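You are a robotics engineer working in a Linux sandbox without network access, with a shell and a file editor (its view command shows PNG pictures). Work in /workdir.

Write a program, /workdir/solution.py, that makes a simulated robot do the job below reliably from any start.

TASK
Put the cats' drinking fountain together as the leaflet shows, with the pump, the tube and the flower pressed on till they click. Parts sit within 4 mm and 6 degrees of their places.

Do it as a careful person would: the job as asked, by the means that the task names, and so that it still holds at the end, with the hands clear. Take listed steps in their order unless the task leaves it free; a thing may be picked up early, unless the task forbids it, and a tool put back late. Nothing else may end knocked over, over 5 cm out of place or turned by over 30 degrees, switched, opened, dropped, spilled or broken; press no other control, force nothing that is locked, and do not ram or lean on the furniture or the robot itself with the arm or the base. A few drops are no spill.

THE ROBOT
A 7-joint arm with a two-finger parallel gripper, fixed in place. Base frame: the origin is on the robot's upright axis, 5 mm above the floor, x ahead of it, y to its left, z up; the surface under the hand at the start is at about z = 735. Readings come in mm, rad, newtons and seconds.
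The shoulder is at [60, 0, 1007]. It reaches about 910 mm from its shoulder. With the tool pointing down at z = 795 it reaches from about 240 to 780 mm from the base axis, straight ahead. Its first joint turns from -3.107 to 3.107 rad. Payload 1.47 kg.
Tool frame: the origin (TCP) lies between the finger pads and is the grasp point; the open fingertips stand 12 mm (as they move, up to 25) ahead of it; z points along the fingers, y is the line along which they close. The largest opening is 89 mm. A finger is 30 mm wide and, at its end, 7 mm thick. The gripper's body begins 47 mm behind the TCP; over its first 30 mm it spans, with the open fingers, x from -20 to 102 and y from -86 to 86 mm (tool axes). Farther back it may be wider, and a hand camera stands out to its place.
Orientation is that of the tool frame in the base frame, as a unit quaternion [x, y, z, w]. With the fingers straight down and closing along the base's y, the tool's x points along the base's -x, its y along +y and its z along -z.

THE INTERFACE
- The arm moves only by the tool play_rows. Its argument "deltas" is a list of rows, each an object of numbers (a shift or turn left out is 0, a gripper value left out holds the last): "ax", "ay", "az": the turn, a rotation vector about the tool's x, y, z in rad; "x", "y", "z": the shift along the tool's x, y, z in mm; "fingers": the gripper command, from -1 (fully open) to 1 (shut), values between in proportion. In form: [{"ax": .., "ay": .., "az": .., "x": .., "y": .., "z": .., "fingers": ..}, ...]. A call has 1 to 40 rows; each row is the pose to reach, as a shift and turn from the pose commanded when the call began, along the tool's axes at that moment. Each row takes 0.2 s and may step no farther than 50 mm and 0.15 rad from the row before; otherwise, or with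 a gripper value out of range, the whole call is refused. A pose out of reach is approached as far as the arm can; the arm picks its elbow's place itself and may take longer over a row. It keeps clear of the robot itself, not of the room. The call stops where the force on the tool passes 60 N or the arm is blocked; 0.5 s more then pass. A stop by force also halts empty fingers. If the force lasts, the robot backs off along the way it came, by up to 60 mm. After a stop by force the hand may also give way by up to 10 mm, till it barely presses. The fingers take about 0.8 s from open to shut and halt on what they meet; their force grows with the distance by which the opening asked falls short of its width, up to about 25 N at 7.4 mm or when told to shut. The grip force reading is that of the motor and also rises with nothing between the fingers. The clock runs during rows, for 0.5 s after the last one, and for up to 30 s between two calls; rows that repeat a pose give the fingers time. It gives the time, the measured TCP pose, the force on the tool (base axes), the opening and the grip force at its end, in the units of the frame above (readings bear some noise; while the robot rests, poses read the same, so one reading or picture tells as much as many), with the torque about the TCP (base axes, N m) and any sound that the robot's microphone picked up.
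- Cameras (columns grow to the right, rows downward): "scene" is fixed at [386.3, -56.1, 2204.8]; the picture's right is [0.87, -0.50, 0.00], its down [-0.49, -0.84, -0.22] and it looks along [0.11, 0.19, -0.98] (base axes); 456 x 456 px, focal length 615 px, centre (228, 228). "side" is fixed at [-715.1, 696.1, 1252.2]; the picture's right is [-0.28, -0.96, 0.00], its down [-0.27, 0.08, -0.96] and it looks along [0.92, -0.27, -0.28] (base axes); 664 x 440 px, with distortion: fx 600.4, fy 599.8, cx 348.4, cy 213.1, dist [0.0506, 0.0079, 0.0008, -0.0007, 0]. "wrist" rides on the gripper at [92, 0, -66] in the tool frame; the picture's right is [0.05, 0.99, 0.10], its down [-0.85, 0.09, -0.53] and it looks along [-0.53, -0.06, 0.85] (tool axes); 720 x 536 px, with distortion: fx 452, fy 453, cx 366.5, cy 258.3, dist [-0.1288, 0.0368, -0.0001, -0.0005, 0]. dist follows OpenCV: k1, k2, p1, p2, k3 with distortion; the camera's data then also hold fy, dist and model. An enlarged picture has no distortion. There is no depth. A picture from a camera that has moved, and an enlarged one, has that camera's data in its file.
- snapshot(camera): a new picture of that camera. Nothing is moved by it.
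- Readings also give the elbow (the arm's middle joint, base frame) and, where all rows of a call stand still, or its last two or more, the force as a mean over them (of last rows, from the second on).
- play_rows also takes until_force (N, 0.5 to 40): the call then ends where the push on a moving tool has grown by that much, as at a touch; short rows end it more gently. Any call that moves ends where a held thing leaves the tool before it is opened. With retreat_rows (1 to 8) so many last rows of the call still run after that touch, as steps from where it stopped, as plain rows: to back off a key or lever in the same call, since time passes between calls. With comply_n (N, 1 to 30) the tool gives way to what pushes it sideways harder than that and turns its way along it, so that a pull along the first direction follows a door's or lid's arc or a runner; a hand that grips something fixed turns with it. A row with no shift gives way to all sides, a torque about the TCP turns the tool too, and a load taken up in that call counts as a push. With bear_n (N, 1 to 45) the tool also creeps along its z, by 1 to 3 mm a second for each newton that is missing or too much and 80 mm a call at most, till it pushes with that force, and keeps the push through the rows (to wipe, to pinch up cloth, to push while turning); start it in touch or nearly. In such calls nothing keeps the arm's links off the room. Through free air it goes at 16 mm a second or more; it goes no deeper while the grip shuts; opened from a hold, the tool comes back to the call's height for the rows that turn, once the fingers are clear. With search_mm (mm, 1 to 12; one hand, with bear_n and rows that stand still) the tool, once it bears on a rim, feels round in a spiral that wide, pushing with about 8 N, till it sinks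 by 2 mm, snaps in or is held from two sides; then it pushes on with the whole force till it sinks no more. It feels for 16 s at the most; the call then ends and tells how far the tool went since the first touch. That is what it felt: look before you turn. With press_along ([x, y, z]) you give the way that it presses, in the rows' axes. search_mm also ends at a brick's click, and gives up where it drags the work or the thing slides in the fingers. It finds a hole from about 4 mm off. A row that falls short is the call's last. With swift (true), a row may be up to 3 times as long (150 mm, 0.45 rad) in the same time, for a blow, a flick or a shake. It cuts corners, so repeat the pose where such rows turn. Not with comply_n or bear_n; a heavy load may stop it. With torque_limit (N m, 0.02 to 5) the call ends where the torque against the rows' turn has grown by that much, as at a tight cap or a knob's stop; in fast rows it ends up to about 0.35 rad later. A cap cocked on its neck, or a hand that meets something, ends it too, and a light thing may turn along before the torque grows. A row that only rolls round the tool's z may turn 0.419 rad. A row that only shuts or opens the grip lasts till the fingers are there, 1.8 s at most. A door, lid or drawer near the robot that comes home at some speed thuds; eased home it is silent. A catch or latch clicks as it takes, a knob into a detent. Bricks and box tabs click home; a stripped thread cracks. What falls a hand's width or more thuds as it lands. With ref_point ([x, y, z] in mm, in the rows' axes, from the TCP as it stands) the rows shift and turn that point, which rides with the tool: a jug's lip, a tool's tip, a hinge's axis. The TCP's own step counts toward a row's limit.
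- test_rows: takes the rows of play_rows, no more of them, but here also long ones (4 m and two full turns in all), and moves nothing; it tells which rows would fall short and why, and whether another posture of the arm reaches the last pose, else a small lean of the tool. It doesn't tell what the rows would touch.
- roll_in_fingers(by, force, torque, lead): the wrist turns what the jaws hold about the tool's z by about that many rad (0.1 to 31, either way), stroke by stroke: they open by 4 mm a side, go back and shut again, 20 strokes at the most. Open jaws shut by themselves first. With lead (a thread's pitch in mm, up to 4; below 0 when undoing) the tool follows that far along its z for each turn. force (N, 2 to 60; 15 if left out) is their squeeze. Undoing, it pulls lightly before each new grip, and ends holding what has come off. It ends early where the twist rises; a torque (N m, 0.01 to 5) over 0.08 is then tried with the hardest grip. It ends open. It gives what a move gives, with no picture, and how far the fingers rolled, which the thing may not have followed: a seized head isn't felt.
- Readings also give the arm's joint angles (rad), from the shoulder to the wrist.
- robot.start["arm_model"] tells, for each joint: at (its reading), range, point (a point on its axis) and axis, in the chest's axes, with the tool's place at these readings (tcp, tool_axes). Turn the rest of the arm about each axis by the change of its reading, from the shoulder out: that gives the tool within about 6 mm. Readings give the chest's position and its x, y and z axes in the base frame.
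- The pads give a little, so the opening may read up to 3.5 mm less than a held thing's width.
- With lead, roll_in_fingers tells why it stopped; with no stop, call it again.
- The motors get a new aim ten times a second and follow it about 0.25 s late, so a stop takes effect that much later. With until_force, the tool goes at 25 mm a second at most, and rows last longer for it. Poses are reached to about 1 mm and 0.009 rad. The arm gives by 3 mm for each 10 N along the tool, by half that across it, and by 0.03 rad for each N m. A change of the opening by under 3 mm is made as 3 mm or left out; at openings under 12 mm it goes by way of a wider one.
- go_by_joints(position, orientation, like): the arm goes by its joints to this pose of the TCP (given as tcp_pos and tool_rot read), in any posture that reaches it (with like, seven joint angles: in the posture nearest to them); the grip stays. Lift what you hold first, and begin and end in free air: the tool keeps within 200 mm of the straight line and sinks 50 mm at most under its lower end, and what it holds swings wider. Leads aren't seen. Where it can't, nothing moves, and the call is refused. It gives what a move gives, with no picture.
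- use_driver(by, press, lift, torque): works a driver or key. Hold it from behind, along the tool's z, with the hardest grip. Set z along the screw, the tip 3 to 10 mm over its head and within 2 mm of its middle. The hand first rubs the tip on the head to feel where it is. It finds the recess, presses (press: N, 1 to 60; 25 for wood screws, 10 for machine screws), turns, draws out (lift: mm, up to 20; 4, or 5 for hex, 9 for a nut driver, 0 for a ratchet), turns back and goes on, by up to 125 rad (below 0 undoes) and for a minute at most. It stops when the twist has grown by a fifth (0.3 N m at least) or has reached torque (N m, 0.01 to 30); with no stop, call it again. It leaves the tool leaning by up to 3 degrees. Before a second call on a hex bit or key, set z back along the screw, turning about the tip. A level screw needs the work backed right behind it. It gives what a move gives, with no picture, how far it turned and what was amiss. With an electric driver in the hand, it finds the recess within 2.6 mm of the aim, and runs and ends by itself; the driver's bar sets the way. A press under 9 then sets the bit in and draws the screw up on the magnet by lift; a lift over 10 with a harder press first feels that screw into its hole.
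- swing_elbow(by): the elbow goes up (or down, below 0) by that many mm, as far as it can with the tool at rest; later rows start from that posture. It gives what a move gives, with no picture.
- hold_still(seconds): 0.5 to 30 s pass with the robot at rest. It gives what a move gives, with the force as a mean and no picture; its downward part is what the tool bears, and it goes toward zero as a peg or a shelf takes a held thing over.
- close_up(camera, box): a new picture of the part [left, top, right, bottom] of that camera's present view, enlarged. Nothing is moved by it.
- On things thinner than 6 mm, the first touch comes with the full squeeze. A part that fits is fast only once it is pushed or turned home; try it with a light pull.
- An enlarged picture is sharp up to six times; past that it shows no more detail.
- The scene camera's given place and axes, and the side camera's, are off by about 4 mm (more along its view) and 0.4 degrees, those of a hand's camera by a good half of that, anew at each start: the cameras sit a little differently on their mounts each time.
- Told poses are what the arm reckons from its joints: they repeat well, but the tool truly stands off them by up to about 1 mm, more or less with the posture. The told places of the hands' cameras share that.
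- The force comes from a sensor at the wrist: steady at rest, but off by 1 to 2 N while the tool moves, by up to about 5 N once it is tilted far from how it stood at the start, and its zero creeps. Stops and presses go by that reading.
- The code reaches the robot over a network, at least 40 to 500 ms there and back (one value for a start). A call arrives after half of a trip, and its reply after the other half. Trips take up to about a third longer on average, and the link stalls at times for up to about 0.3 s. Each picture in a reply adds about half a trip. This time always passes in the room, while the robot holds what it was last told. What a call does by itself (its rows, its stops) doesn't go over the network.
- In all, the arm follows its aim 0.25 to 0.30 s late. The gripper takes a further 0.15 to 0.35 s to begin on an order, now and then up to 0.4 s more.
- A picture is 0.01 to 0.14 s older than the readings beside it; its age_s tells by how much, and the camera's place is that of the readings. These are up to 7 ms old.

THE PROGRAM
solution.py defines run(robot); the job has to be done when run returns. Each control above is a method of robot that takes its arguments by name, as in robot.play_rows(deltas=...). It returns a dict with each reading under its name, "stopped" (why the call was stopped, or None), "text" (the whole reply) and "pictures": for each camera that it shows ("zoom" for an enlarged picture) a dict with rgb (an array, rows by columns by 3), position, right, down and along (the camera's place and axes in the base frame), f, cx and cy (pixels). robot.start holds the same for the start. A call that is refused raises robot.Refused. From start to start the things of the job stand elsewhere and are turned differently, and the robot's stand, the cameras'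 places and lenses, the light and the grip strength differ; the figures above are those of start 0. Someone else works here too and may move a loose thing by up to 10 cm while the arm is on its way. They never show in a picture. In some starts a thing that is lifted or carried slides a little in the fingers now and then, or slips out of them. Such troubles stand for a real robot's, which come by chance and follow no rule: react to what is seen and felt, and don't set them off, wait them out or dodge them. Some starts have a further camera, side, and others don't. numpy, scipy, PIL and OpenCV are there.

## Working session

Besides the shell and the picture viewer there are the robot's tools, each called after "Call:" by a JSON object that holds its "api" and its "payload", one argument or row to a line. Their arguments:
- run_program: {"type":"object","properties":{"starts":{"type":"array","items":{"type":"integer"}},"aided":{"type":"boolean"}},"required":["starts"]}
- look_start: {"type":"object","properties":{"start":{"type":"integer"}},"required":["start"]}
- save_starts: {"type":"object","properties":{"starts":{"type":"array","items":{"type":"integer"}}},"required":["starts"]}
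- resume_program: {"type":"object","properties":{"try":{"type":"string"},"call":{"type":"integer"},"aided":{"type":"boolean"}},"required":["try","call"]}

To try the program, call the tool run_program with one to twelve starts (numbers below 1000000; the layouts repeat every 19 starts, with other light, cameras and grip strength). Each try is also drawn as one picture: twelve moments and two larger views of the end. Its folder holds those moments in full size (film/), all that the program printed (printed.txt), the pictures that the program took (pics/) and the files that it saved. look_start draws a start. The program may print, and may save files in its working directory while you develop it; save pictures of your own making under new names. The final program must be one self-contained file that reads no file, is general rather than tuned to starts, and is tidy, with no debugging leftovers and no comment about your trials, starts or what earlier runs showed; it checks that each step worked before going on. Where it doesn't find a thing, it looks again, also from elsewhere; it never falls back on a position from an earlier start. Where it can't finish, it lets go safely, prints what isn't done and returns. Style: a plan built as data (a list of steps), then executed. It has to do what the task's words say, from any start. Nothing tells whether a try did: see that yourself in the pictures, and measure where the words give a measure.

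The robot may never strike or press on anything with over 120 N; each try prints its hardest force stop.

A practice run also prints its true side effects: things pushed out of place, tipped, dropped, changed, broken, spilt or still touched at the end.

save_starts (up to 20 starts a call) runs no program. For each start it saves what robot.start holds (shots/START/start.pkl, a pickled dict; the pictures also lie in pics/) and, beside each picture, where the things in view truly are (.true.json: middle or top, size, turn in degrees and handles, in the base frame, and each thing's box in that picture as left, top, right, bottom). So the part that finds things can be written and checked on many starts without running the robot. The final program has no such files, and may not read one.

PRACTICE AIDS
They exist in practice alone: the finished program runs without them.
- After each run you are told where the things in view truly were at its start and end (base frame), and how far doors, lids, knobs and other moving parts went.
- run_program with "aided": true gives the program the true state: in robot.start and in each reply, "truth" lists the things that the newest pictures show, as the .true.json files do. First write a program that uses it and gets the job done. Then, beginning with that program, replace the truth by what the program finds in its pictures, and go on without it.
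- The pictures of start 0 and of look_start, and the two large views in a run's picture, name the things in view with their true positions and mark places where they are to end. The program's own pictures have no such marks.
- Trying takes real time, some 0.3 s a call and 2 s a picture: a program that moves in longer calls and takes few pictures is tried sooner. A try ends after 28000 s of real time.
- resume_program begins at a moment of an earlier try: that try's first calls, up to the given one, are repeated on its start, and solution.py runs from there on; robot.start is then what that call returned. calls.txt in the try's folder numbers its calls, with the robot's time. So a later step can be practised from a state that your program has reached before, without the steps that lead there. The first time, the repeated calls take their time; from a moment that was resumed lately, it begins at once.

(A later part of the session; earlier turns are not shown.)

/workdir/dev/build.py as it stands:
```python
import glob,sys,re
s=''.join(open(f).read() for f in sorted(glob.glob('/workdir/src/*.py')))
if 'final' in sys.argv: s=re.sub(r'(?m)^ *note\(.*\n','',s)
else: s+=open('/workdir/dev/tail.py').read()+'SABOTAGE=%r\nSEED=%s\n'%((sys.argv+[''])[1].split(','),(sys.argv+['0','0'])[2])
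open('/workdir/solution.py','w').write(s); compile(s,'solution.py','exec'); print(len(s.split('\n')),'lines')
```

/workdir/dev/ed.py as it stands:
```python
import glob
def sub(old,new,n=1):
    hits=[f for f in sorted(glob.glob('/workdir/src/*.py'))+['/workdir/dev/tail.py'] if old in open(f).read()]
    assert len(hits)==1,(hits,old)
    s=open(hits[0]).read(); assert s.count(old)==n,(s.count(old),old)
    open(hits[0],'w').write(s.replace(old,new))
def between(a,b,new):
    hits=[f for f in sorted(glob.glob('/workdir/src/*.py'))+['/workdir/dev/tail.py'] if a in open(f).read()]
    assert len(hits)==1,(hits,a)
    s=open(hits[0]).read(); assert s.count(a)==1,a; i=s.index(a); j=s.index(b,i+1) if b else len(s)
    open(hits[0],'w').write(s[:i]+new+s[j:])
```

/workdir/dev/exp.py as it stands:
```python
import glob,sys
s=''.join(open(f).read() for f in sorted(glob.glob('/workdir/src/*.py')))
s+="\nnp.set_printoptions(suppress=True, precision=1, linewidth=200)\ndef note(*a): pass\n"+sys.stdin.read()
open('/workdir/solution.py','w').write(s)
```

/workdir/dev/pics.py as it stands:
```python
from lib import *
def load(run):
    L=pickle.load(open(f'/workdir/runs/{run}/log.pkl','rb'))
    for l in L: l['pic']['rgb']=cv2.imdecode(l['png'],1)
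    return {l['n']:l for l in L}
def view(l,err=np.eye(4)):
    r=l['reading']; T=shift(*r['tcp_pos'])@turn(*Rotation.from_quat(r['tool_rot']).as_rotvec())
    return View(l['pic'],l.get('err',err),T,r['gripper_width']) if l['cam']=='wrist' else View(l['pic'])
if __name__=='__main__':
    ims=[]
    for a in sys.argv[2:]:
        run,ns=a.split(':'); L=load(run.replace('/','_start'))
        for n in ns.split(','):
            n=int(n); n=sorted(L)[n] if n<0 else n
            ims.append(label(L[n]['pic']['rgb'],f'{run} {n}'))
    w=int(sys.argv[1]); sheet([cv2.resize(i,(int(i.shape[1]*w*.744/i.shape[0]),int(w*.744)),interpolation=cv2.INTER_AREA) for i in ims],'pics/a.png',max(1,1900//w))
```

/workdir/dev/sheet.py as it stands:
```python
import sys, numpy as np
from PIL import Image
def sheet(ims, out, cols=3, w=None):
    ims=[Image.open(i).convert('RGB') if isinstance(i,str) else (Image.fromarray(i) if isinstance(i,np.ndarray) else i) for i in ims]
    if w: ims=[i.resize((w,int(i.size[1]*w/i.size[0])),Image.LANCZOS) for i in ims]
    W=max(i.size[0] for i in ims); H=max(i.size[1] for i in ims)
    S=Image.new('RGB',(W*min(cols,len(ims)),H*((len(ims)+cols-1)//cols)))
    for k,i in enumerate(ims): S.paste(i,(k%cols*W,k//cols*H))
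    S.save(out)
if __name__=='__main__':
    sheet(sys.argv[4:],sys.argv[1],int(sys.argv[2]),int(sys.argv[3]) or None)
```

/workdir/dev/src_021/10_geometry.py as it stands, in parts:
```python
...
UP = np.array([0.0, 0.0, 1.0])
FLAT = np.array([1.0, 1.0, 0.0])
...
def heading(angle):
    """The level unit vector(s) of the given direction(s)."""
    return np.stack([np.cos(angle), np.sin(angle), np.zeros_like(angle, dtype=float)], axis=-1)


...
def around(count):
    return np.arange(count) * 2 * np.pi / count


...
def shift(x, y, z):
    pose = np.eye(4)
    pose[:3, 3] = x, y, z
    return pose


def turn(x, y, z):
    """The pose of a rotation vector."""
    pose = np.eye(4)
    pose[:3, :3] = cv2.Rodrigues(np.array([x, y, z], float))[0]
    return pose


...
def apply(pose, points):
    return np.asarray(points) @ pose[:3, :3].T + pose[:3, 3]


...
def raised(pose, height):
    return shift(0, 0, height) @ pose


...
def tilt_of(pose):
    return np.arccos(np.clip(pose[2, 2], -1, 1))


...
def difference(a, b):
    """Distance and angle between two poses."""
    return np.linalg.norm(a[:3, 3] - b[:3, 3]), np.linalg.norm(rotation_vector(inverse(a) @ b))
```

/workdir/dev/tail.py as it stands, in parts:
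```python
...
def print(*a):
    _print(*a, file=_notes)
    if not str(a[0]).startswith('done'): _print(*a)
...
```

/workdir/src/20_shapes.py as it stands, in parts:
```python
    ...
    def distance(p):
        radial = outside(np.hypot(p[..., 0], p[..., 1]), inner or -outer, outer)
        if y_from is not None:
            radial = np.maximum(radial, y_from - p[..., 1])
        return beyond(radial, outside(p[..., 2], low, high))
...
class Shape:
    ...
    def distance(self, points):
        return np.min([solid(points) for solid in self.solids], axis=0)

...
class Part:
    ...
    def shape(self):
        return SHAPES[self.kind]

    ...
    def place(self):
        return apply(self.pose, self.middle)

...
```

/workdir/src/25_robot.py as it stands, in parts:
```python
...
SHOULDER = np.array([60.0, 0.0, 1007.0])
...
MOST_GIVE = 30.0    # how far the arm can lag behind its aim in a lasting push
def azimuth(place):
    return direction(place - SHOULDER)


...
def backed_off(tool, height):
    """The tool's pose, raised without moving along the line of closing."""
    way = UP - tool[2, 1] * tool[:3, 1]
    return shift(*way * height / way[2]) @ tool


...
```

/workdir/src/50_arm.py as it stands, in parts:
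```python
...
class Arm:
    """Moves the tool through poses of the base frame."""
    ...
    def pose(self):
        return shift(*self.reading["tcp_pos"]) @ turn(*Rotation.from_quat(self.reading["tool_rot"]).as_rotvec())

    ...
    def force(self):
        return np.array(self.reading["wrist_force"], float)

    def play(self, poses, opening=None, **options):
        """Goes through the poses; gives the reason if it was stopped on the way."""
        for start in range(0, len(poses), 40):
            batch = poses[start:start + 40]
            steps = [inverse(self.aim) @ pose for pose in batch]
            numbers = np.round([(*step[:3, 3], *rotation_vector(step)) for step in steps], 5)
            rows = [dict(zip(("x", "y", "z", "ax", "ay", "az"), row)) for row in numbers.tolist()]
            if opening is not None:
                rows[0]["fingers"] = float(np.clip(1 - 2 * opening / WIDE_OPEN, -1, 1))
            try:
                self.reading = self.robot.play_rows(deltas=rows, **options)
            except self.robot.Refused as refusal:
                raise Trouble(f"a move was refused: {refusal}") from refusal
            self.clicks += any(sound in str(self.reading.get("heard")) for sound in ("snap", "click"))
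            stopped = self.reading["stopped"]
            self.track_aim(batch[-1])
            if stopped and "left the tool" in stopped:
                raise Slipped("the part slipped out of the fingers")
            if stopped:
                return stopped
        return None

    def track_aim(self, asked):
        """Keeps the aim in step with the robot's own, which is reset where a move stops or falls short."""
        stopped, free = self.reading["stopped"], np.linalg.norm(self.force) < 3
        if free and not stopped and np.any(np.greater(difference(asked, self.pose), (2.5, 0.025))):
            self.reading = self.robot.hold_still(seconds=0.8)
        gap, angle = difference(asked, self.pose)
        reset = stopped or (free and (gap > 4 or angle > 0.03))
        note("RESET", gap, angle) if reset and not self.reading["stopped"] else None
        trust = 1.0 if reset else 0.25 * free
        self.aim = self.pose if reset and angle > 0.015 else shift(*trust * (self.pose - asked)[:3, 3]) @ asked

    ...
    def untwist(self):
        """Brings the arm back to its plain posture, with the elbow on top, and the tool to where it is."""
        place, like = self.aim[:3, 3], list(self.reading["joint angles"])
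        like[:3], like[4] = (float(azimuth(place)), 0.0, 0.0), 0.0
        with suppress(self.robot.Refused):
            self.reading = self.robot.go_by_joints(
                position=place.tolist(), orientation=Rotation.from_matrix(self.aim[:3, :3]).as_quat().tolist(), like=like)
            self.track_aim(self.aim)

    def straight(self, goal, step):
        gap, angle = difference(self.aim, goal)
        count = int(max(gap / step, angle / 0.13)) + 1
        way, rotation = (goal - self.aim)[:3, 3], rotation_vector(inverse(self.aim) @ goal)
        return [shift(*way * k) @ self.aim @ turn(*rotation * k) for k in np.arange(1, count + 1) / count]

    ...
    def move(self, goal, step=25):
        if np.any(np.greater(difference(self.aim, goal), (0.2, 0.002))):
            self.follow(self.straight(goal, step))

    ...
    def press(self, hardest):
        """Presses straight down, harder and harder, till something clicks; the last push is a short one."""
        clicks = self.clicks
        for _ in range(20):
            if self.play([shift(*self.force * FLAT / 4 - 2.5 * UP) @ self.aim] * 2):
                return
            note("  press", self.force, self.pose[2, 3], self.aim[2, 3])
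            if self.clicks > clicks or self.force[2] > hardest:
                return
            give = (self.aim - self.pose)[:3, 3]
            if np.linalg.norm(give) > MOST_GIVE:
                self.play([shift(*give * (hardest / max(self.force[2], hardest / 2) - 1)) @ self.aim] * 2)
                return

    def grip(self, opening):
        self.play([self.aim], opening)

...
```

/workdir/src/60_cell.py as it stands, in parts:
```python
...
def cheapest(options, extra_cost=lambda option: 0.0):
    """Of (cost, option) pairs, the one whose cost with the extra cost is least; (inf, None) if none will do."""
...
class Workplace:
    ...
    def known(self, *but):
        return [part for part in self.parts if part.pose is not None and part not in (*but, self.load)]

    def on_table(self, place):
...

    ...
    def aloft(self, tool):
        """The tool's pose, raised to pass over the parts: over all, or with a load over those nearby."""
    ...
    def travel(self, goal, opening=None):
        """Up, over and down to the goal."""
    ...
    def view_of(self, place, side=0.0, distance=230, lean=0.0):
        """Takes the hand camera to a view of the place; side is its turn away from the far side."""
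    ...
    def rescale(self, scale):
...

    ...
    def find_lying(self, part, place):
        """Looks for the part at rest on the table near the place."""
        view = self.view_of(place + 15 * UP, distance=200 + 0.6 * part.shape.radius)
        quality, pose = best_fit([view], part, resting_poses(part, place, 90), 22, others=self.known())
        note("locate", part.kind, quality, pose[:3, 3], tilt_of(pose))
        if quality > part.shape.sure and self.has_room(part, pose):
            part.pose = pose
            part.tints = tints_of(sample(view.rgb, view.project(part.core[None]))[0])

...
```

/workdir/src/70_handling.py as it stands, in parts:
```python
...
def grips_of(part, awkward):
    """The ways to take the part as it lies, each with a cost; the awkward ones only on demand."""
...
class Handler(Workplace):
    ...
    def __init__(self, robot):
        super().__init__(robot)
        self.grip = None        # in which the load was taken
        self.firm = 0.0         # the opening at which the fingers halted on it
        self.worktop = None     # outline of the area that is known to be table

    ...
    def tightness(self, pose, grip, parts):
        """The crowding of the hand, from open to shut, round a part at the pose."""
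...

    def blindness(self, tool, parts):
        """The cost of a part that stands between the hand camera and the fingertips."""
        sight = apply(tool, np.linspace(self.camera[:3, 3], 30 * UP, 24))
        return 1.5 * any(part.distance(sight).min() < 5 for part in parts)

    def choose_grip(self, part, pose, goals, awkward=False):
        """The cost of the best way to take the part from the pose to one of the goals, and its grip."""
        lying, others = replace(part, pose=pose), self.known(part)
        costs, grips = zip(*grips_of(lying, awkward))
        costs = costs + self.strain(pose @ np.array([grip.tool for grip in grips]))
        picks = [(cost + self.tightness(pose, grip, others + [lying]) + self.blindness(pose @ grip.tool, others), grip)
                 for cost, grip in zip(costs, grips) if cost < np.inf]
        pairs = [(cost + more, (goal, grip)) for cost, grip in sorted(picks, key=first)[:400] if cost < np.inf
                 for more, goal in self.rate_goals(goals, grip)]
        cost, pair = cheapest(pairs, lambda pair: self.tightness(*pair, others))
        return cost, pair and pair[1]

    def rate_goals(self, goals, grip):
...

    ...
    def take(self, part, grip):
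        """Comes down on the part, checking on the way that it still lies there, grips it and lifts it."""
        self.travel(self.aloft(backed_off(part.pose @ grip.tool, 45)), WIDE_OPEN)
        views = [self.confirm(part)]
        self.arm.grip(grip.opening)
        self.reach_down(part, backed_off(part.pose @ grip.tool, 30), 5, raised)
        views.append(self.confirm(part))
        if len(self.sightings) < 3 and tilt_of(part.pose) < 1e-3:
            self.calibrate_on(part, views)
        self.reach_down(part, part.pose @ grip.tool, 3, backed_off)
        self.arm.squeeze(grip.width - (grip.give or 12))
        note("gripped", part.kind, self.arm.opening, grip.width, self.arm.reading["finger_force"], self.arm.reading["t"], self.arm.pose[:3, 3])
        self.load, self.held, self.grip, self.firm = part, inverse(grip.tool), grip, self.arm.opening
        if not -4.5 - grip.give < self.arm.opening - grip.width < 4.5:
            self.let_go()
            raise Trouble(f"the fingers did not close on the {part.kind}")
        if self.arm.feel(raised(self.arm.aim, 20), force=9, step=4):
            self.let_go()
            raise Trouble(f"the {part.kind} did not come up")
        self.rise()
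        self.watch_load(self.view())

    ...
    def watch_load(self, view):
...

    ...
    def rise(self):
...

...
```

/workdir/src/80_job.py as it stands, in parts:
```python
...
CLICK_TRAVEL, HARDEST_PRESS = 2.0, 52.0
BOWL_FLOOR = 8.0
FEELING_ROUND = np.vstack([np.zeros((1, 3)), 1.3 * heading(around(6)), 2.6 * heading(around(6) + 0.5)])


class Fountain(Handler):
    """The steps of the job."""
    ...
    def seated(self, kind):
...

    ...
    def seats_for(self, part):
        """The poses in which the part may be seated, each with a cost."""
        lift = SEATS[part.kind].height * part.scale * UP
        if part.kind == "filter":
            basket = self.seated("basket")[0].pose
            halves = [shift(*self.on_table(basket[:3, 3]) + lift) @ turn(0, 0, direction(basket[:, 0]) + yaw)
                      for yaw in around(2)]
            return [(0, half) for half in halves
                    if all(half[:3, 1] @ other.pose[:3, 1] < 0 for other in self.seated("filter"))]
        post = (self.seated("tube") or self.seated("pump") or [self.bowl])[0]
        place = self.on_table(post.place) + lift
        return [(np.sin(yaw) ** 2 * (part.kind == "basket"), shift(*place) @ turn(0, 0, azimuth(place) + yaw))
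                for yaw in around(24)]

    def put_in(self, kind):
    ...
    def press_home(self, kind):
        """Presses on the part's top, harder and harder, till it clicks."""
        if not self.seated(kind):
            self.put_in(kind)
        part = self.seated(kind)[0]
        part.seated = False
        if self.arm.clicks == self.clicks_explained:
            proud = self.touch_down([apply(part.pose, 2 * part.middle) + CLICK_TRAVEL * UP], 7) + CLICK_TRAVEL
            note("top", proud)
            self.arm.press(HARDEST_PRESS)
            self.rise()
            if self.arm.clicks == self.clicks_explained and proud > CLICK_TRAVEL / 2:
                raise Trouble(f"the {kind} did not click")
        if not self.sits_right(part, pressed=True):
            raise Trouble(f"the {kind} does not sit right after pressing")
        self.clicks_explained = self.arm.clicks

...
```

Call:
{"api": "run_program", "payload": {
  "starts": [27,22,26,30,32,33,34,35,36,37],
  "aided": true
}}

```text
start 27: the program ran to its end; ended at 1591 s after 1035 calls; force stops 0; side effects: none; picture: runs/032_start27/film.png
truly, at the start (base frame, mm): fountain bowl middle [685.0, 301.0, 784.0], turned -32.0 degrees; sponge sleeve middle [527.0, 490.0, 758.0], turned -23.0 degrees; filter basket middle [427.0, 570.0, 760.0], turned 32.0 degrees; charcoal filter middle [405.0, 327.0, 759.0], turned -55.0 degrees; charcoal filter middle [759.0, -50.0, 759.0], turned -57.0 degrees; drinking dish middle [931.0, 52.0, 762.0], turned -50.0 degrees; fountain pump middle [631.0, 499.0, 768.0], turned 26.0 degrees; riser tube middle [663.0, 90.0, 757.0], turned -15.0 degrees; flower spout middle [538.0, 187.0, 760.0], turned 78.0 degrees
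truly, at the end (base frame, mm): fountain bowl middle [668.0, 383.0, 784.0], turned -34.0 degrees; sponge sleeve middle [669.0, 383.0, 771.0], turned -6.0 degrees; filter basket middle [669.0, 383.0, 803.0], turned 33.0 degrees; charcoal filter middle [450.0, 383.0, 759.0], turned -46.0 degrees; charcoal filter middle [759.0, -50.0, 759.0], turned -57.0 degrees; drinking dish middle [931.0, 52.0, 762.0], turned -50.0 degrees; fountain pump middle [668.0, 383.0, 775.0], turned 44.0 degrees; riser tube middle [668.0, 383.0, 823.0], turned 143.0 degrees; flower spout middle [538.0, 187.0, 760.0], turned 78.0 degrees
trouble: the views of the bowl do not agree
trouble: the filter does not lie so that it can be put in
trouble: the filter does not lie so that it can be put in
trouble: the filter does not lie so that it can be put in
trouble: the filter does not lie so that it can be put in
trouble: the filter does not lie so that it can be put in
trouble: the filter does not lie so that it can be put in
trouble: the filter does not lie so that it can be put in
trouble: the filter does not lie so that it can be put in
not done: lay the first filter in the basket; lay the second filter in the basket; lower the dish over the tube; set the flower on the tube; press the flower till it clicks; take the hand away
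END seated 5 heard snap snap peak 25 N cpu 199

start 22: the program ran to its end; ended at 664 s after 321 calls; force stops 0; side effects: none; picture: runs/032_start22/film.png
truly, at the start (base frame, mm): fountain bowl middle [602.0, 188.0, 768.0], turned -37.0 degrees; sponge sleeve middle [530.0, 50.0, 743.0], turned 16.0 degrees; filter basket middle [443.0, 523.0, 745.0], turned -19.0 degrees; charcoal filter middle [283.0, 394.0, 744.0], turned -51.0 degrees; charcoal filter middle [704.0, -127.0, 744.0], turned -52.0 degrees; drinking dish middle [816.0, 11.0, 747.0], turned 28.0 degrees; fountain pump middle [628.0, -20.0, 753.0], turned 179.0 degrees; riser tube middle [487.0, 310.0, 742.0], turned -62.0 degrees; flower spout middle [625.0, 415.0, 745.0], turned 168.0 degrees
truly, at the end (base frame, mm): fountain bowl middle [598.0, 187.0, 768.0], turned -39.0 degrees; sponge sleeve middle [598.0, 186.0, 756.0], turned 61.0 degrees; filter basket middle [598.0, 188.0, 788.0], turned 25.0 degrees; charcoal filter middle [581.0, 223.0, 791.0], turned 25.0 degrees; charcoal filter middle [615.0, 152.0, 791.0], turned -154.0 degrees; drinking dish middle [598.0, 188.0, 814.0], turned 32.0 degrees; fountain pump middle [598.0, 187.0, 760.0], turned 179.0 degrees; riser tube middle [598.0, 187.0, 807.0], turned 106.0 degrees; flower spout middle [598.0, 187.0, 849.0], turned 169.0 degrees
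trouble: the flower does not sit right after pressing
END seated 9 heard snap snap snap peak 38 N cpu 53

start 26: the program ran to its end; ended at 722 s after 341 calls; force stops 0; side effects: none; picture: runs/032_start26/film.png
truly, at the start (base frame, mm): fountain bowl middle [640.0, 316.0, 790.0], turned -41.0 degrees; sponge sleeve middle [543.0, 177.0, 761.0], turned 61.0 degrees; filter basket middle [421.0, 610.0, 763.0], turned -177.0 degrees; charcoal filter middle [317.0, 404.0, 762.0], turned 147.0 degrees; charcoal filter middle [751.0, -25.0, 762.0], turned -31.0 degrees; drinking dish middle [858.0, 98.0, 765.0], turned 52.0 degrees; fountain pump middle [445.0, 251.0, 771.0], turned 144.0 degrees; riser tube middle [491.0, 424.0, 759.0], turned -65.0 degrees; flower spout middle [598.0, 105.0, 762.0], turned 0.0 degrees
truly, at the end (base frame, mm): fountain bowl middle [640.0, 316.0, 790.0], turned -41.0 degrees; sponge sleeve middle [639.0, 316.0, 776.0], turned 140.0 degrees; filter basket middle [639.0, 316.0, 812.0], turned -152.0 degrees; charcoal filter middle [661.0, 275.0, 815.0], turned -152.0 degrees; charcoal filter middle [619.0, 355.0, 815.0], turned 28.0 degrees; drinking dish middle [640.0, 316.0, 842.0], turned 20.0 degrees; fountain pump middle [640.0, 316.0, 780.0], turned 143.0 degrees; riser tube middle [640.0, 316.0, 834.0], turned 142.0 degrees; flower spout middle [640.0, 316.0, 881.0], turned -1.0 degrees
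END seated 9 heard snap snap snap peak 35 N cpu 60

start 30: the program ran to its end; ended at 713 s after 396 calls; force stops 0; side effects: none; picture: runs/032_start30/film.png
truly, at the start (base frame, mm): fountain bowl middle [279.0, 584.0, 772.0], turned -4.0 degrees; sponge sleeve middle [116.0, 457.0, 744.0], turned -173.0 degrees; filter basket middle [553.0, 644.0, 746.0], turned 6.0 degrees; charcoal filter middle [-23.0, 451.0, 745.0], turned 171.0 degrees; charcoal filter middle [564.0, 413.0, 745.0], turned -1.0 degrees; drinking dish middle [-143.0, 652.0, 748.0], turned 90.0 degrees; fountain pump middle [107.0, 621.0, 754.0], turned 39.0 degrees; riser tube middle [147.0, 703.0, 743.0], turned -108.0 degrees; flower spout middle [415.0, 395.0, 745.0], turned -176.0 degrees
truly, at the end (base frame, mm): fountain bowl middle [278.0, 583.0, 772.0], turned -5.0 degrees; sponge sleeve middle [278.0, 583.0, 759.0], turned -180.0 degrees; filter basket middle [278.0, 583.0, 794.0], turned 70.0 degrees; charcoal filter middle [321.0, 568.0, 797.0], turned -111.0 degrees; charcoal filter middle [236.0, 600.0, 797.0], turned 69.0 degrees; drinking dish middle [278.0, 582.0, 823.0], turned 85.0 degrees; fountain pump middle [278.0, 583.0, 763.0], turned 34.0 degrees; riser tube middle [278.0, 583.0, 816.0], turned -31.0 degrees; flower spout middle [278.0, 583.0, 862.0], turned -140.0 degrees
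#133 t259.1 STOP stopped in row 7: the arm was blocked (arm near the robot's body); the commanded pose is now the measured one [45.3, 604.1, 838.5] 29.2
#134 t259.9 STOP stopped in row 2: the arm was blocked (arm near the robot's body); the commanded pose is now the measured one [45.2, 604.1, 838.7] 29.2
trouble: the hand met something on its way to the tube
#147 t279.3 STOP stopped in row 8: the arm was blocked (arm near the robot's body); the commanded pose is now the measured one [44.5, 604.0, 830.3] 29.2
#148 t280.1 STOP stopped in row 2: the arm was blocked (arm near the robot's body); the commanded pose is now the measured one [44.5, 604.0, 830.3] 29.2
trouble: the hand met something on its way to the tube
#161 t300.8 STOP stopped in row 11: the arm was blocked (arm near the robot's body); the commanded pose is now the measured one [45.3, 604.3, 816.3] 28.8
#162 t301.7 STOP stopped in row 2: the arm was blocked (arm near the robot's body); the commanded pose is now the measured one [45.2, 604.3, 816.1] 28.8
trouble: the hand met something on its way to the tube
trouble: the flower no longer lies where it did
END seated 9 heard snap snap snap peak 18 N cpu 71

start 32: the program ran to its end; ended at 609 s after 330 calls; force stops 0; side effects: none; picture: runs/032_start32/film.png
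truly, at the start (base frame, mm): fountain bowl middle [577.0, 232.0, 773.0], turned -20.0 degrees; sponge sleeve middle [441.0, 165.0, 746.0], turned -68.0 degrees; filter basket middle [439.0, 621.0, 748.0], turned 1.0 degrees; charcoal filter middle [310.0, 365.0, 747.0], turned -49.0 degrees; charcoal filter middle [755.0, -64.0, 747.0], turned -57.0 degrees; drinking dish middle [870.0, 44.0, 750.0], turned 39.0 degrees; fountain pump middle [618.0, 38.0, 756.0], turned -52.0 degrees; riser tube middle [753.0, 204.0, 745.0], turned 69.0 degrees; flower spout middle [497.0, 462.0, 747.0], turned 104.0 degrees
truly, at the end (base frame, mm): fountain bowl middle [576.0, 232.0, 773.0], turned -20.0 degrees; sponge sleeve middle [576.0, 232.0, 760.0], turned 39.0 degrees; filter basket middle [577.0, 231.0, 794.0], turned 24.0 degrees; charcoal filter middle [558.0, 271.0, 797.0], turned 24.0 degrees; charcoal filter middle [595.0, 192.0, 797.0], turned -156.0 degrees; drinking dish middle [577.0, 231.0, 822.0], turned 3.0 degrees; fountain pump middle [576.0, 232.0, 764.0], turned -42.0 degrees; riser tube middle [576.0, 232.0, 815.0], turned 89.0 degrees; flower spout middle [576.0, 232.0, 859.0], turned 98.0 degrees
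END seated 9 heard snap snap snap peak 42 N cpu 58

start 33: the program ran to its end; ended at 672 s after 354 calls; force stops 0; side effects: none; picture: runs/032_start33/film.png
truly, at the start (base frame, mm): fountain bowl middle [462.0, 491.0, 785.0], turned 43.0 degrees; sponge sleeve middle [355.0, 339.0, 758.0], turned -116.0 degrees; filter basket middle [672.0, 285.0, 760.0], turned -64.0 degrees; charcoal filter middle [80.0, 666.0, 759.0], turned 138.0 degrees; charcoal filter middle [545.0, 179.0, 759.0], turned -23.0 degrees; drinking dish middle [352.0, 690.0, 762.0], turned 106.0 degrees; fountain pump middle [198.0, 469.0, 768.0], turned -126.0 degrees; riser tube middle [246.0, 388.0, 756.0], turned 104.0 degrees; flower spout middle [300.0, 435.0, 759.0], turned 64.0 degrees
truly, at the end (base frame, mm): fountain bowl middle [463.0, 491.0, 785.0], turned 43.0 degrees; sponge sleeve middle [463.0, 491.0, 772.0], turned -111.0 degrees; filter basket middle [463.0, 491.0, 806.0], turned 51.0 degrees; charcoal filter middle [431.0, 519.0, 809.0], turned 51.0 degrees; charcoal filter middle [497.0, 464.0, 809.0], turned -129.0 degrees; drinking dish middle [462.0, 490.0, 835.0], turned 96.0 degrees; fountain pump middle [463.0, 491.0, 776.0], turned -135.0 degrees; riser tube middle [463.0, 491.0, 827.0], turned -52.0 degrees; flower spout middle [463.0, 491.0, 872.0], turned 5.0 degrees
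#106 t219.8 STOP stopped in row 8: the held thing left the tool; the commanded pose is now the measured one [331.8, 426.0, 869.0] 5.9
trouble: the part slipped out of the fingers
#344 t650.5 STOP stopped in row 2: the arm was blocked; the commanded pose is now the measured one [462.1, 488.6, 910.3] 0.0
END seated 9 heard snap snap snap peak 38 N cpu 58

start 34: the program ran to its end; ended at 808 s after 394 calls; force stops 0; side effects: none; picture: runs/032_start34/film.png
truly, at the start (base frame, mm): fountain bowl middle [362.0, 567.0, 788.0], turned -41.0 degrees; sponge sleeve middle [144.0, 503.0, 761.0], turned -54.0 degrees; filter basket middle [610.0, 283.0, 763.0], turned -69.0 degrees; charcoal filter middle [4.0, 735.0, 762.0], turned -121.0 degrees; charcoal filter middle [496.0, 148.0, 762.0], turned 160.0 degrees; drinking dish middle [235.0, 816.0, 765.0], turned -37.0 degrees; fountain pump middle [320.0, 362.0, 771.0], turned 30.0 degrees; riser tube middle [282.0, 671.0, 759.0], turned -150.0 degrees; flower spout middle [114.0, 604.0, 762.0], turned -67.0 degrees
truly, at the end (base frame, mm): fountain bowl middle [360.0, 564.0, 788.0], turned -41.0 degrees; sponge sleeve middle [361.0, 564.0, 775.0], turned -46.0 degrees; filter basket middle [361.0, 565.0, 810.0], turned -118.0 degrees; charcoal filter middle [400.0, 545.0, 813.0], turned -118.0 degrees; charcoal filter middle [323.0, 586.0, 813.0], turned 62.0 degrees; drinking dish middle [360.0, 565.0, 839.0], turned -5.0 degrees; fountain pump middle [360.0, 564.0, 779.0], turned 32.0 degrees; riser tube middle [360.0, 564.0, 831.0], turned -13.0 degrees; flower spout middle [360.0, 564.0, 877.0], turned -73.0 degrees
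#40 t98.8 STOP stopped in row 5: the held thing left the tool; the commanded pose is now the measured one [317.4, 393.7, 842.3] 32.6
trouble: the part slipped out of the fingers
END seated 9 heard snap snap snap peak 37 N cpu 68

start 35: the program ran to its end; ended at 630 s after 320 calls; force stops 0; side effects: none; picture: runs/032_start35/film.png
truly, at the start (base frame, mm): fountain bowl middle [413.0, 504.0, 772.0], turned -57.0 degrees; sponge sleeve middle [358.0, 288.0, 746.0], turned 38.0 degrees; filter basket middle [631.0, 325.0, 748.0], turned 58.0 degrees; charcoal filter middle [90.0, 627.0, 747.0], turned -15.0 degrees; charcoal filter middle [531.0, 174.0, 747.0], turned -92.0 degrees; drinking dish middle [159.0, 809.0, 750.0], turned 42.0 degrees; fountain pump middle [294.0, 606.0, 755.0], turned -38.0 degrees; riser tube middle [325.0, 645.0, 775.0], turned 25.0 degrees; flower spout middle [260.0, 386.0, 747.0], turned -35.0 degrees
truly, at the end (base frame, mm): fountain bowl middle [413.0, 504.0, 772.0], turned -57.0 degrees; sponge sleeve middle [414.0, 504.0, 759.0], turned 43.0 degrees; filter basket middle [413.0, 505.0, 792.0], turned 55.0 degrees; charcoal filter middle [379.0, 529.0, 795.0], turned 54.0 degrees; charcoal filter middle [446.0, 481.0, 795.0], turned -125.0 degrees; drinking dish middle [413.0, 505.0, 819.0], turned 52.0 degrees; fountain pump middle [413.0, 504.0, 763.0], turned -43.0 degrees; riser tube middle [413.0, 504.0, 812.0], turned 20.0 degrees; flower spout middle [413.0, 504.0, 854.0], turned -34.0 degrees
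trouble: the basket does not sit right
END seated 9 heard snap snap snap peak 30 N cpu 51

start 36: the program ran to its end; ended at 833 s after 416 calls; force stops 0; side effects: none; picture: runs/032_start36/film.png
truly, at the start (base frame, mm): fountain bowl middle [407.0, 457.0, 779.0], turned -74.0 degrees; sponge sleeve middle [474.0, 245.0, 753.0], turned 30.0 degrees; filter basket middle [714.0, 298.0, 755.0], turned 135.0 degrees; charcoal filter middle [104.0, 588.0, 754.0], turned 95.0 degrees; charcoal filter middle [537.0, 101.0, 754.0], turned -64.0 degrees; drinking dish middle [216.0, 740.0, 757.0], turned 11.0 degrees; fountain pump middle [293.0, 589.0, 763.0], turned -70.0 degrees; riser tube middle [340.0, 655.0, 752.0], turned 0.0 degrees; flower spout middle [249.0, 328.0, 755.0], turned -83.0 degrees
truly, at the end (base frame, mm): fountain bowl middle [407.0, 457.0, 779.0], turned -74.0 degrees; sponge sleeve middle [407.0, 457.0, 766.0], turned -57.0 degrees; filter basket middle [407.0, 457.0, 798.0], turned -127.0 degrees; charcoal filter middle [375.0, 482.0, 801.0], turned 53.0 degrees; charcoal filter middle [439.0, 434.0, 801.0], turned -127.0 degrees; drinking dish middle [406.0, 458.0, 825.0], turned 3.0 degrees; fountain pump middle [407.0, 457.0, 770.0], turned -77.0 degrees; riser tube middle [407.0, 457.0, 818.0], turned 139.0 degrees; flower spout middle [407.0, 457.0, 859.0], turned -82.0 degrees
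#80 t177.6 STOP stopped in row 11: the held thing left the tool; the commanded pose is now the measured one [377.7, 437.9, 888.9] 42.0
trouble: the part slipped out of the fingers
#307 t625.7 STOP stopped in row 5: the held thing left the tool; the commanded pose is now the measured one [520.8, 194.2, 834.6] 14.7
trouble: the part slipped out of the fingers
END seated 9 heard snap snap snap peak 20 N cpu 91

start 37: the program ran to its end; ended at 663 s after 356 calls; force stops 0; side effects: none; picture: runs/032_start37/film.png
truly, at the start (base frame, mm): fountain bowl middle [693.0, 38.0, 778.0], turned -178.0 degrees; sponge sleeve middle [470.0, 11.0, 753.0], turned 15.0 degrees; filter basket middle [878.0, -153.0, 755.0], turned -31.0 degrees; charcoal filter middle [344.0, 289.0, 754.0], turned -14.0 degrees; charcoal filter middle [695.0, -232.0, 754.0], turned -37.0 degrees; drinking dish middle [528.0, 349.0, 757.0], turned 13.0 degrees; fountain pump middle [501.0, 157.0, 763.0], turned 49.0 degrees; riser tube middle [365.0, 98.0, 752.0], turned 157.0 degrees; flower spout middle [565.0, -109.0, 755.0], turned -95.0 degrees
truly, at the end (base frame, mm): fountain bowl middle [686.0, 41.0, 778.0], turned -178.0 degrees; sponge sleeve middle [686.0, 40.0, 766.0], turned 12.0 degrees; filter basket middle [686.0, 41.0, 798.0], turned 18.0 degrees; charcoal filter middle [674.0, 77.0, 801.0], turned 18.0 degrees; charcoal filter middle [697.0, 2.0, 801.0], turned -162.0 degrees; drinking dish middle [686.0, 41.0, 824.0], turned 4.0 degrees; fountain pump middle [686.0, 41.0, 770.0], turned 53.0 degrees; riser tube middle [686.0, 41.0, 817.0], turned -96.0 degrees; flower spout middle [686.0, 41.0, 858.0], turned -101.0 degrees
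trouble: the flower does not sit right after pressing
END seated 9 heard snap snap snap peak 38 N cpu 63
```

```bash
cd /workdir; F='grep -v spot\|pic'; grep -h "RESET\|untwist" runs/032_*/notes.txt | head; $F runs/032_start27/notes.txt | grep -A8 "lower the basket" | cut -c1-110;  $F runs/032_start35/notes.txt | grep -B3 -A3 "not sit" | cut -c1-110; $F runs/032_start37/notes.txt | grep -B17 "not sit" | cut -c1-70 | awk 'NR%2==1||NR>14';  $F runs/032_start30/notes.txt | grep "grip tube\|rearr"; python3 - <<'EOF'
import sys; sys.path.insert(0,'/workdir/dev')
from pics import *
L=load('032_start30')
for n in sorted(L):
    if 128<n<185:
        v=view(L[n]); r=L[n]['reading']; print(n,r['tcp_pos'],np.round(r['joint angles'],2),'lean %.2f'%(np.pi-tilt_of(v.tool)))
EOF
```

```text
    RESET 4.3 0.01
    RESET 4.29 0.0
done: lower the basket over the tube
    locate filter 0.95 [372.7 305.  747.8] 0.0
    rearrange filter 0 False False
    rearrange filter 0 True False
    rearrange filter 144 True True
    confirm filter 0.97 [ 0.18 -0.04  0.  ]
    confirm filter 0.85 [-0.26  0.05  0.  ]
    gripped filter 26.0 26.1 27.8 495.7 [408.8 330.2 784.5]
    in hand 0.82 0.69 [ 0.17 -0.49 -0.08] [ 0.    0.01 -0.  ]
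    in hand 0.9 0.81 [0.3  0.12 0.29] [ 0. -0.  0.]
    lowered basket [0. 0. 0.] [-0.2   0.99  0.13] [-0.3  0.4 -0.3] 2
    inspect basket 0.56 [ 0.26 -0.62  0.53] 0.03
trouble: the basket does not sit right
    fountain bowl 0.71 [-0.45 -0.24  0.  ]
    inspect basket 0.77 [-0.37  0.52  0.27] 0.0
    post 0.61 [0.58 0.32 0.  ]
done: set the flower on the tube
      press [-0.6 -0.3  2.6] 895.9 894.02
      press [-1.9 -0.5  8.9] 895.9 889.02
      press [-2.7 -1.2 15.2] 895.8 884.02
      press [-3.8 -1.1 21.5] 895.7 879.02
      press [-2.9 -0.6 26.2] 895.6 874.02
      press [-4.8 -0.6 32.5] 895.4 869.02
    #337 t618.4 HEARD snap
      press [-4.3 -0.8 37.5] 894.8 864.02
    inspect flower 0.88 [-6.5 -1.4  0.8] 0.02
trouble: the flower does not sit right after pressing
    rearrange tube 312 False True
    grip tube 3.57 [-21.5  -0.   78.2] lean 0.8 0.82
    grip tube 3.57 [-21.5  -0.   78.2] lean 0.8 0.82
    grip tube 3.57 [-21.5  -0.   78.2] lean 0.8 0.82
    grip tube 3.57 [-21.5  -0.   78.2] lean 0.8 0.82
130 [45.2, 604.0, 861.1] [ 1.91  0.74 -0.08  1.41 -0.74  1.34  2.16] lean 0.80
139 [302.2, 609.5, 1026.8] [ 1.02  0.44  0.23  1.38 -0.12  1.09  0.05] lean 0.25
141 [86.4, 619.7, 857.4] [ 1.27  0.64  0.34  1.5  -0.23  1.04  0.13] lean 0.00
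144 [46.0, 604.1, 860.7] [ 1.91  0.75 -0.07  1.4  -0.74  1.35  2.17] lean 0.80
153 [301.9, 608.4, 1027.4] [ 1.01  0.43  0.24  1.38 -0.11  1.09  0.05] lean 0.25
155 [85.8, 620.1, 857.6] [ 1.27  0.64  0.34  1.49 -0.24  1.05  0.13] lean 0.01
158 [45.7, 605.2, 860.6] [ 1.9   0.76 -0.06  1.39 -0.74  1.36  2.17] lean 0.80
167 [301.7, 608.1, 1027.2] [ 1.    0.43  0.25  1.39 -0.12  1.08  0.06] lean 0.25
170 [85.8, 620.7, 857.7] [ 1.26  0.65  0.35  1.49 -0.24  1.04  0.14] lean 0.00
172 [45.0, 604.4, 860.8] [ 1.91  0.75 -0.07  1.4  -0.73  1.35  2.16] lean 0.80
176 [44.6, 604.0, 792.5] [ 1.86  0.86 -0.    1.4  -0.79  1.28  2.26] lean 0.80
183 [45.2, 604.5, 791.7] [ 1.86  0.86 -0.01  1.4  -0.79  1.28  2.26] lean 0.80
```

```bash
cd /workdir && cat > dev/reach.py <<'EOF'
from lib import *
def note(*a): pass
class R: start=pickle.load(open('/workdir/shots/27/start.pkl','rb'))
for s,table in ((.92,728),(.92,750),(1.08,750)):
  print('scale',s,table)
  for st in (520,600,660,690,720,750,780):
    F=Fountain(R); F.table=table; F.rescale(s); c=F.on_table(SHOULDER+st*heading(0.5))
    F.bowl.pose=shift(*c); F.bowl.seated=True; out=[]
    def best(p,goals):
        q=replace(p,pose=goals[0][1]); oth=F.known(p)
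        pairs=[(c0+m,(g,gr)) for c0,gr in grips_of(q,False) for m,g in F.rate_goals(goals,gr)]
        return round(float(cheapest(pairs,lambda pr:F.tightness(*pr,oth))[0]),1)
    for k in ('pump','sponge','tube','basket','filter','dish','flower'):
        p=next(p for p in F.parts if p.kind==k)
        if k=='filter':
            b=F.seated('basket')[0]; o=[]
            for y in range(0,91,15):
                b.pose=shift(*b.pose[:3,3])@turn(0,0,.5+np.radians(y)); o.append(max(best(p,[g]) for g in F.seats_for(p)))
            out+=['filt',o]; continue
        G=F.seats_for(p); out+=[k[:3],best(p,G[:1])]; p.pose=G[0][1]; p.seated=True
    print(st,*out)
EOF
python3 dev/reach.py; python3 dev/exp.py <<'EOF'
def run(robot):
    a=Arm(robot)
    S=lambda s: print(s,(a.reading['stopped'] or '')[:72],a.pose[:3,3],a.force,np.round(a.reading['joint angles'],2).tolist(),a.reading['t'])
    S('0'); b=a.aim.copy()
    rows=[dict(zip('xyz',(b[:3,:3].T@(-d*UP)).tolist())) for d in (20,40,65)]
    print(robot.test_rows(deltas=rows)['text'][-250:])
    for name,kw in (('feel',dict(until_force=4)),('plain',{}),('feel',dict(until_force=4))):
        a.play(a.straight(raised(b,-65),5),**kw); S(name); a.move(b)
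EOF
```

```text
scale 0.92 728
520 pum 0.5 spo 0.1 tub 0.0 bas 0.0 filt [0.1, 0.1, 0.1, 0.0, 0.0, 0.0, 0.0] dis 0.0 flo 0.0
600 pum 0.5 spo 0.1 tub 0.0 bas 0.0 filt [0.1, 0.1, 0.1, 0.0, 0.0, 0.0, 0.0] dis 0.0 flo 0.0
660 pum 0.5 spo 0.1 tub 0.0 bas 0.0 filt [0.1, 0.1, 0.2, 0.3, 0.3, 0.3, 0.3] dis 0.0 flo 0.0
690 pum 0.7 spo 0.3 tub 0.2 bas 0.2 filt [0.5, 0.6, 0.5, 0.4, 0.3, 0.3, 0.3] dis 0.2 flo 0.2
720 pum 0.9 spo 0.4 tub 0.2 bas 0.2 filt [inf, 1.9, 1.4, 1.2, 1.1, 1.0, 1.0] dis 0.2 flo 0.2
750 pum 1.1 spo 0.7 tub 0.4 bas 0.4 filt [inf, inf, 3.0, 3.1, 1.6, 1.4, 1.3] dis 0.4 flo 0.4
780 pum 1.3 spo 1.0 tub 0.4 bas 0.4 filt [inf, inf, 3.0, 3.7, inf, inf, inf] dis 0.4 flo 0.5
scale 0.92 750
520 pum 0.5 spo 0.1 tub 0.0 bas 0.0 filt [0.1, 0.1, 0.1, 0.0, 0.0, 0.0, 0.0] dis 0.0 flo 0.0
600 pum 0.5 spo 0.1 tub 0.0 bas 0.0 filt [0.1, 0.1, 0.1, 0.0, 0.0, 0.0, 0.0] dis 0.0 flo 0.0
660 pum 0.5 spo 0.1 tub 0.0 bas 0.0 filt [0.2, 0.2, 0.3, 0.3, 0.3, 0.3, 0.3] dis 0.0 flo 0.1
690 pum 0.8 spo 0.4 tub 0.2 bas 0.2 filt [0.6, 0.7, 0.5, 0.5, 0.4, 0.4, 0.3] dis 0.2 flo 0.2
720 pum 0.9 spo 0.4 tub 0.2 bas 0.2 filt [inf, inf, 1.5, 1.2, 1.1, 1.0, 1.0] dis 0.2 flo 0.2
750 pum 1.1 spo 0.7 tub 0.4 bas 0.4 filt [inf, inf, 3.0, 3.1, 1.6, 1.4, 1.3] dis 0.4 flo 0.4
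780 pum 1.3 spo 1.0 tub 0.5 bas 0.5 filt [inf, inf, 2.9, 3.8, inf, inf, inf] dis 0.5 flo 0.5
scale 1.08 750
520 pum 0.4 spo 0.1 tub 0.0 bas 0.6 filt [0.1, 0.1, 0.1, 0.0, 0.0, 0.0, 0.0] dis 0.0 flo 0.0
600 pum 0.4 spo 0.1 tub 0.0 bas 0.6 filt [0.1, 0.1, 0.1, 0.0, 0.0, 0.0, 0.0] dis 0.0 flo 0.0
660 pum 0.4 spo 0.1 tub 0.0 bas 0.7 filt [0.2, 0.3, 0.5, 0.4, 0.4, 0.4, 0.4] dis 0.0 flo 0.1
690 pum 0.6 spo 0.4 tub 0.2 bas 0.9 filt [0.7, 0.9, 0.8, 0.7, 0.7, 0.6, 0.6] dis 0.2 flo 0.2
720 pum 0.7 spo 0.4 tub 0.2 bas 0.9 filt [inf, inf, 2.2, 2.2, 2.8, inf, inf] dis 0.2 flo 0.2
750 pum 1.0 spo 0.7 tub 0.4 bas 0.9 filt [inf, inf, 2.2, 2.4, inf, inf, inf] dis 0.4 flo 0.4
780 pum 1.1 spo 1.5 tub 0.5 bas 1.0 filt [inf, inf, 2.2, inf, inf, inf, inf] dis 0.5 flo 0.6
```

Call:
{"api": "resume_program", "payload": {
  "try": "032_start30",
  "call": 132
}}

```text
start 30: the program ran to its end; ended at 266 s after 7 calls; force stops 0; side effects: none; picture: runs/033_start30/film.png
truly, at the start (base frame, mm): fountain bowl middle [279.0, 584.0, 772.0], turned -4.0 degrees; sponge sleeve middle [116.0, 457.0, 744.0], turned -173.0 degrees; filter basket middle [553.0, 644.0, 746.0], turned 6.0 degrees; charcoal filter middle [-23.0, 451.0, 745.0], turned 171.0 degrees; charcoal filter middle [564.0, 413.0, 745.0], turned -1.0 degrees; drinking dish middle [-143.0, 652.0, 748.0], turned 90.0 degrees; fountain pump middle [107.0, 621.0, 754.0], turned 39.0 degrees; riser tube middle [147.0, 703.0, 743.0], turned -108.0 degrees; flower spout middle [415.0, 395.0, 745.0], turned -176.0 degrees
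truly, at the end (base frame, mm): fountain bowl middle [279.0, 585.0, 772.0], turned -5.0 degrees; sponge sleeve middle [279.0, 585.0, 759.0], turned -180.0 degrees; filter basket middle [553.0, 644.0, 746.0], turned 6.0 degrees; charcoal filter middle [-23.0, 451.0, 745.0], turned 171.0 degrees; charcoal filter middle [564.0, 413.0, 745.0], turned -1.0 degrees; drinking dish middle [-143.0, 652.0, 748.0], turned 90.0 degrees; fountain pump middle [279.0, 585.0, 763.0], turned 35.0 degrees; riser tube middle [80.0, 604.0, 743.0], turned -110.0 degrees; flower spout middle [415.0, 395.0, 745.0], turned -176.0 degrees; leaflet middle [361.0, 886.0, 854.0], turned -4.0 degrees
0  [ 45.4 604.  860.7] [ 0.1 -1.1  0.4] [1.91, 0.75, -0.08, 1.4, -0.73, 1.35, 2.16] 257.3
every row is in reach
feel stopped in row 7: the arm was blocked (arm near the robot's body); the c [ 45.1 604.  836.3] [ 0.2 -1.1  0.9] [1.91, 0.79, -0.08, 1.41, -0.74, 1.31, 2.19] 259.3
plain stopped in row 6: the arm was blocked (arm near the robot's body); the c [ 45.6 604.3 839.2] [ 0.4 -1.4  0.6] [1.91, 0.78, -0.08, 1.4, -0.74, 1.32, 2.19] 261.9
feel stopped in row 7: the arm was blocked (arm near the robot's body); the c [ 45.1 604.2 837.3] [ 0.  -1.2  0.5] [1.91, 0.78, -0.07, 1.41, -0.74, 1.32, 2.19] 264.6
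```

```bash
cd /workdir && python3 - <<'EOF'
import glob,pickle,numpy as np
J=[]
for f in glob.glob('runs/0[23]*/log.pkl'):
    J+=[l['reading']['joint angles'] for l in pickle.load(open(f,'rb'))]
J=np.array(J); print(len(J))
for lo in (0.9,1.1,1.3,1.5,1.7):
    s=J[(J[:,5]>lo)&(J[:,5]<lo+.2)]; print(lo,len(s),np.sort(s[:,6])[:3].round(2),np.sort(s[:,6])[-4:].round(2))
EOF
grep -h "near the robot" runs/*/notes.txt | wc -l; grep -l "near the robot" runs/*/notes.txt; python3 -c "
import cv2,glob
f=sorted(glob.glob('/workdir/runs/033_start30/film/*.png')); print(len(f)); i=cv2.imread(f[5]); print(i.shape); cv2.imwrite('/workdir/pics/a.png',cv2.resize(i,None,fx=640/i.shape[1],fy=640/i.shape[1],interpolation=cv2.INTER_AREA))"
```

```text
3797
0.9 1056 [-2.36 -2.28 -2.27] [2.01 2.05 2.05 2.17]
1.1 1019 [-2.53 -2.48 -2.42] [2.43 2.51 2.55 2.55]
1.3 516 [-2.37 -2.37 -2.37] [2.64 2.64 2.81 2.85]
1.5 188 [-3.   -2.49 -2.49] [2.55 2.62 2.62 3.02]
1.7 62 [-1.92 -1.91 -1.91] [1.95 1.97 2.4  2.53]
6
runs/032_start30/notes.txt
12
(400, 640, 3)
```

View /workdir/pics/a.png

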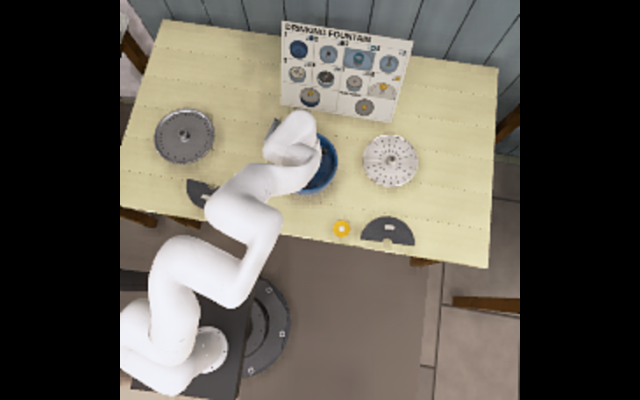

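```bash
cd /workdir && python3 -c "
import cv2,glob
i=cv2.imread('/workdir/runs/033_start30/film.png'); print(i.shape); h=i.shape[0]; i=i[int(h*.56):]; cv2.imwrite('/workdir/pics/a.png',cv2.resize(i,None,fx=1100/i.shape[1],fy=1100/i.shape[1],interpolation=cv2.INTER_AREA))"
```

```text
(1000, 1280, 3)
```

View /workdir/pics/a.png

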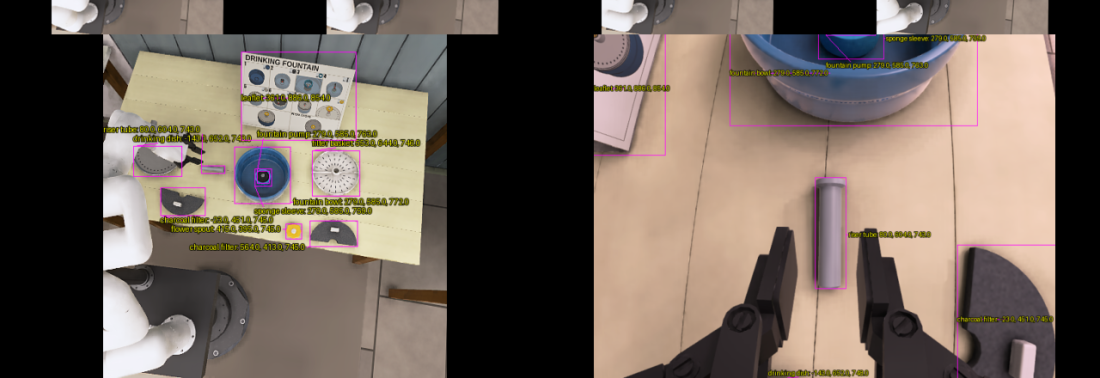

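```bash
cd /workdir/dev && python3 - <<'EOF'
from ed import *
sub('''        return [(np.sin(yaw) ** 2 * (part.kind == "basket"), shift(*place) @ turn(0, 0, azimuth(place) + yaw))
                for yaw in around(24)]
''','''        yaws = around(24) + BASKET_YAW
        costs = 5 * np.abs(np.abs(np.sin(yaws)) - np.sin(BASKET_YAW)) * (part.kind == "basket")
        return [(cost, shift(*place) @ turn(0, 0, azimuth(place) + yaw)) for cost, yaw in zip(costs, yaws)]
''')
sub("BOWL_FLOOR = 8.0\n","BOWL_FLOOR = 8.0\nBASKET_YAW = 0.62   # of its divider to the arm, at which the hand gets at both halves past the tube\n")
between('''        clicks = self.clicks
''','''    def grip(self, opening):''','''        clicks, start = self.clicks, self.aim
        for _ in range(20):
            stopped = self.play([shift(*self.force * FLAT / 4 - 2.5 * UP) @ self.aim] * 2)
            note("  press", self.force, self.pose[2, 3], self.aim[2, 3])
            if stopped or self.clicks > clicks or self.force[2] > hardest:
                break
            give = (self.aim - self.pose)[:3, 3]
            if np.linalg.norm(give) > MOST_GIVE:
                self.play([shift(*give * (hardest / max(self.force[2], hardest / 2) - 1)) @ self.aim] * 2)
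                break
        self.move(raised(start, 3), step=12)

''')
sub('''                self.reading = self.robot.play_rows(deltas=rows, **options)
''','''                self.take_in(self.robot.play_rows(deltas=rows, **options))
''')
sub('''            self.clicks += any(sound in str(self.reading.get("heard")) for sound in ("snap", "click"))
''','')
sub("self.reading = self.robot.hold_still(seconds=0.8)","self.take_in(self.robot.hold_still(seconds=0.8))")
between('''            self.reading = self.robot.go_by_joints(''','''            self.track_aim(self.aim)''','''            orientation = Rotation.from_matrix(self.aim[:3, :3]).as_quat()
            self.take_in(self.robot.go_by_joints(position=place.tolist(), orientation=orientation.tolist(), like=like))
''')
sub('''    def play(self, poses''','''    def take_in(self, reading):
        self.reading = reading
        self.clicks += any(sound in str(reading.get("heard")) for sound in ("snap", "click"))

    def play(self, poses''')
sub('''        self.worktop = None ''','''        self.snags = []         # tool poses at which taking a part went wrong
        self.worktop = None ''')
between('''    def blindness(self''','''    def choose_grip''','''    def misgiving(self, tool, parts):
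        """The cost of taking a part at a tool pose that has failed before, or with another in the line of sight."""
        sight = apply(tool, np.linspace(self.camera[:3, 3], 30 * UP, 24))
        failures = sum(np.all(np.less(difference(tool, snag), (20, 0.35))) for snag in self.snags)
        return 1.5 * any(part.distance(sight).min() < 5 for part in parts) + (0, 1, 3, np.inf)[min(failures, 3)]

''')
sub("self.blindness(","self.misgiving(")
sub('''        self.travel(self.aloft(backed_off(part.pose''','''        self.snags.append(part.pose @ grip.tool)
        self.travel(self.aloft(backed_off(part.pose''')
sub('''        self.rise()
        self.watch_load(self.view())
''','''        self.snags.pop()
        self.rise()
        self.watch_load(self.view())
''')
sub("view = self.view_of(place + 15 * UP, distance=200 + 0.6 * part.shape.radius)","view = self.view_of(place + 15 * UP, 0.3 * self.setbacks, 200 + 0.6 * part.shape.radius)")
EOF
cd .. && python3 dev/build.py && grep -h "RESET" -B2 -A1 runs/032_*/notes.txt | cut -c1-100 | head -12
```

```text
1731 lines
    #350 t625.6 pic wrist
    fountain dish 0.77 [ 0.28 -0.25  0.  ]
    RESET 4.3 0.01
    #354 t635.5 pic scene
--
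    post 0.01 [0. 0. 0.]
done: press the flower till it clicks
    RESET 4.29 0.0
done: take the hand away
```

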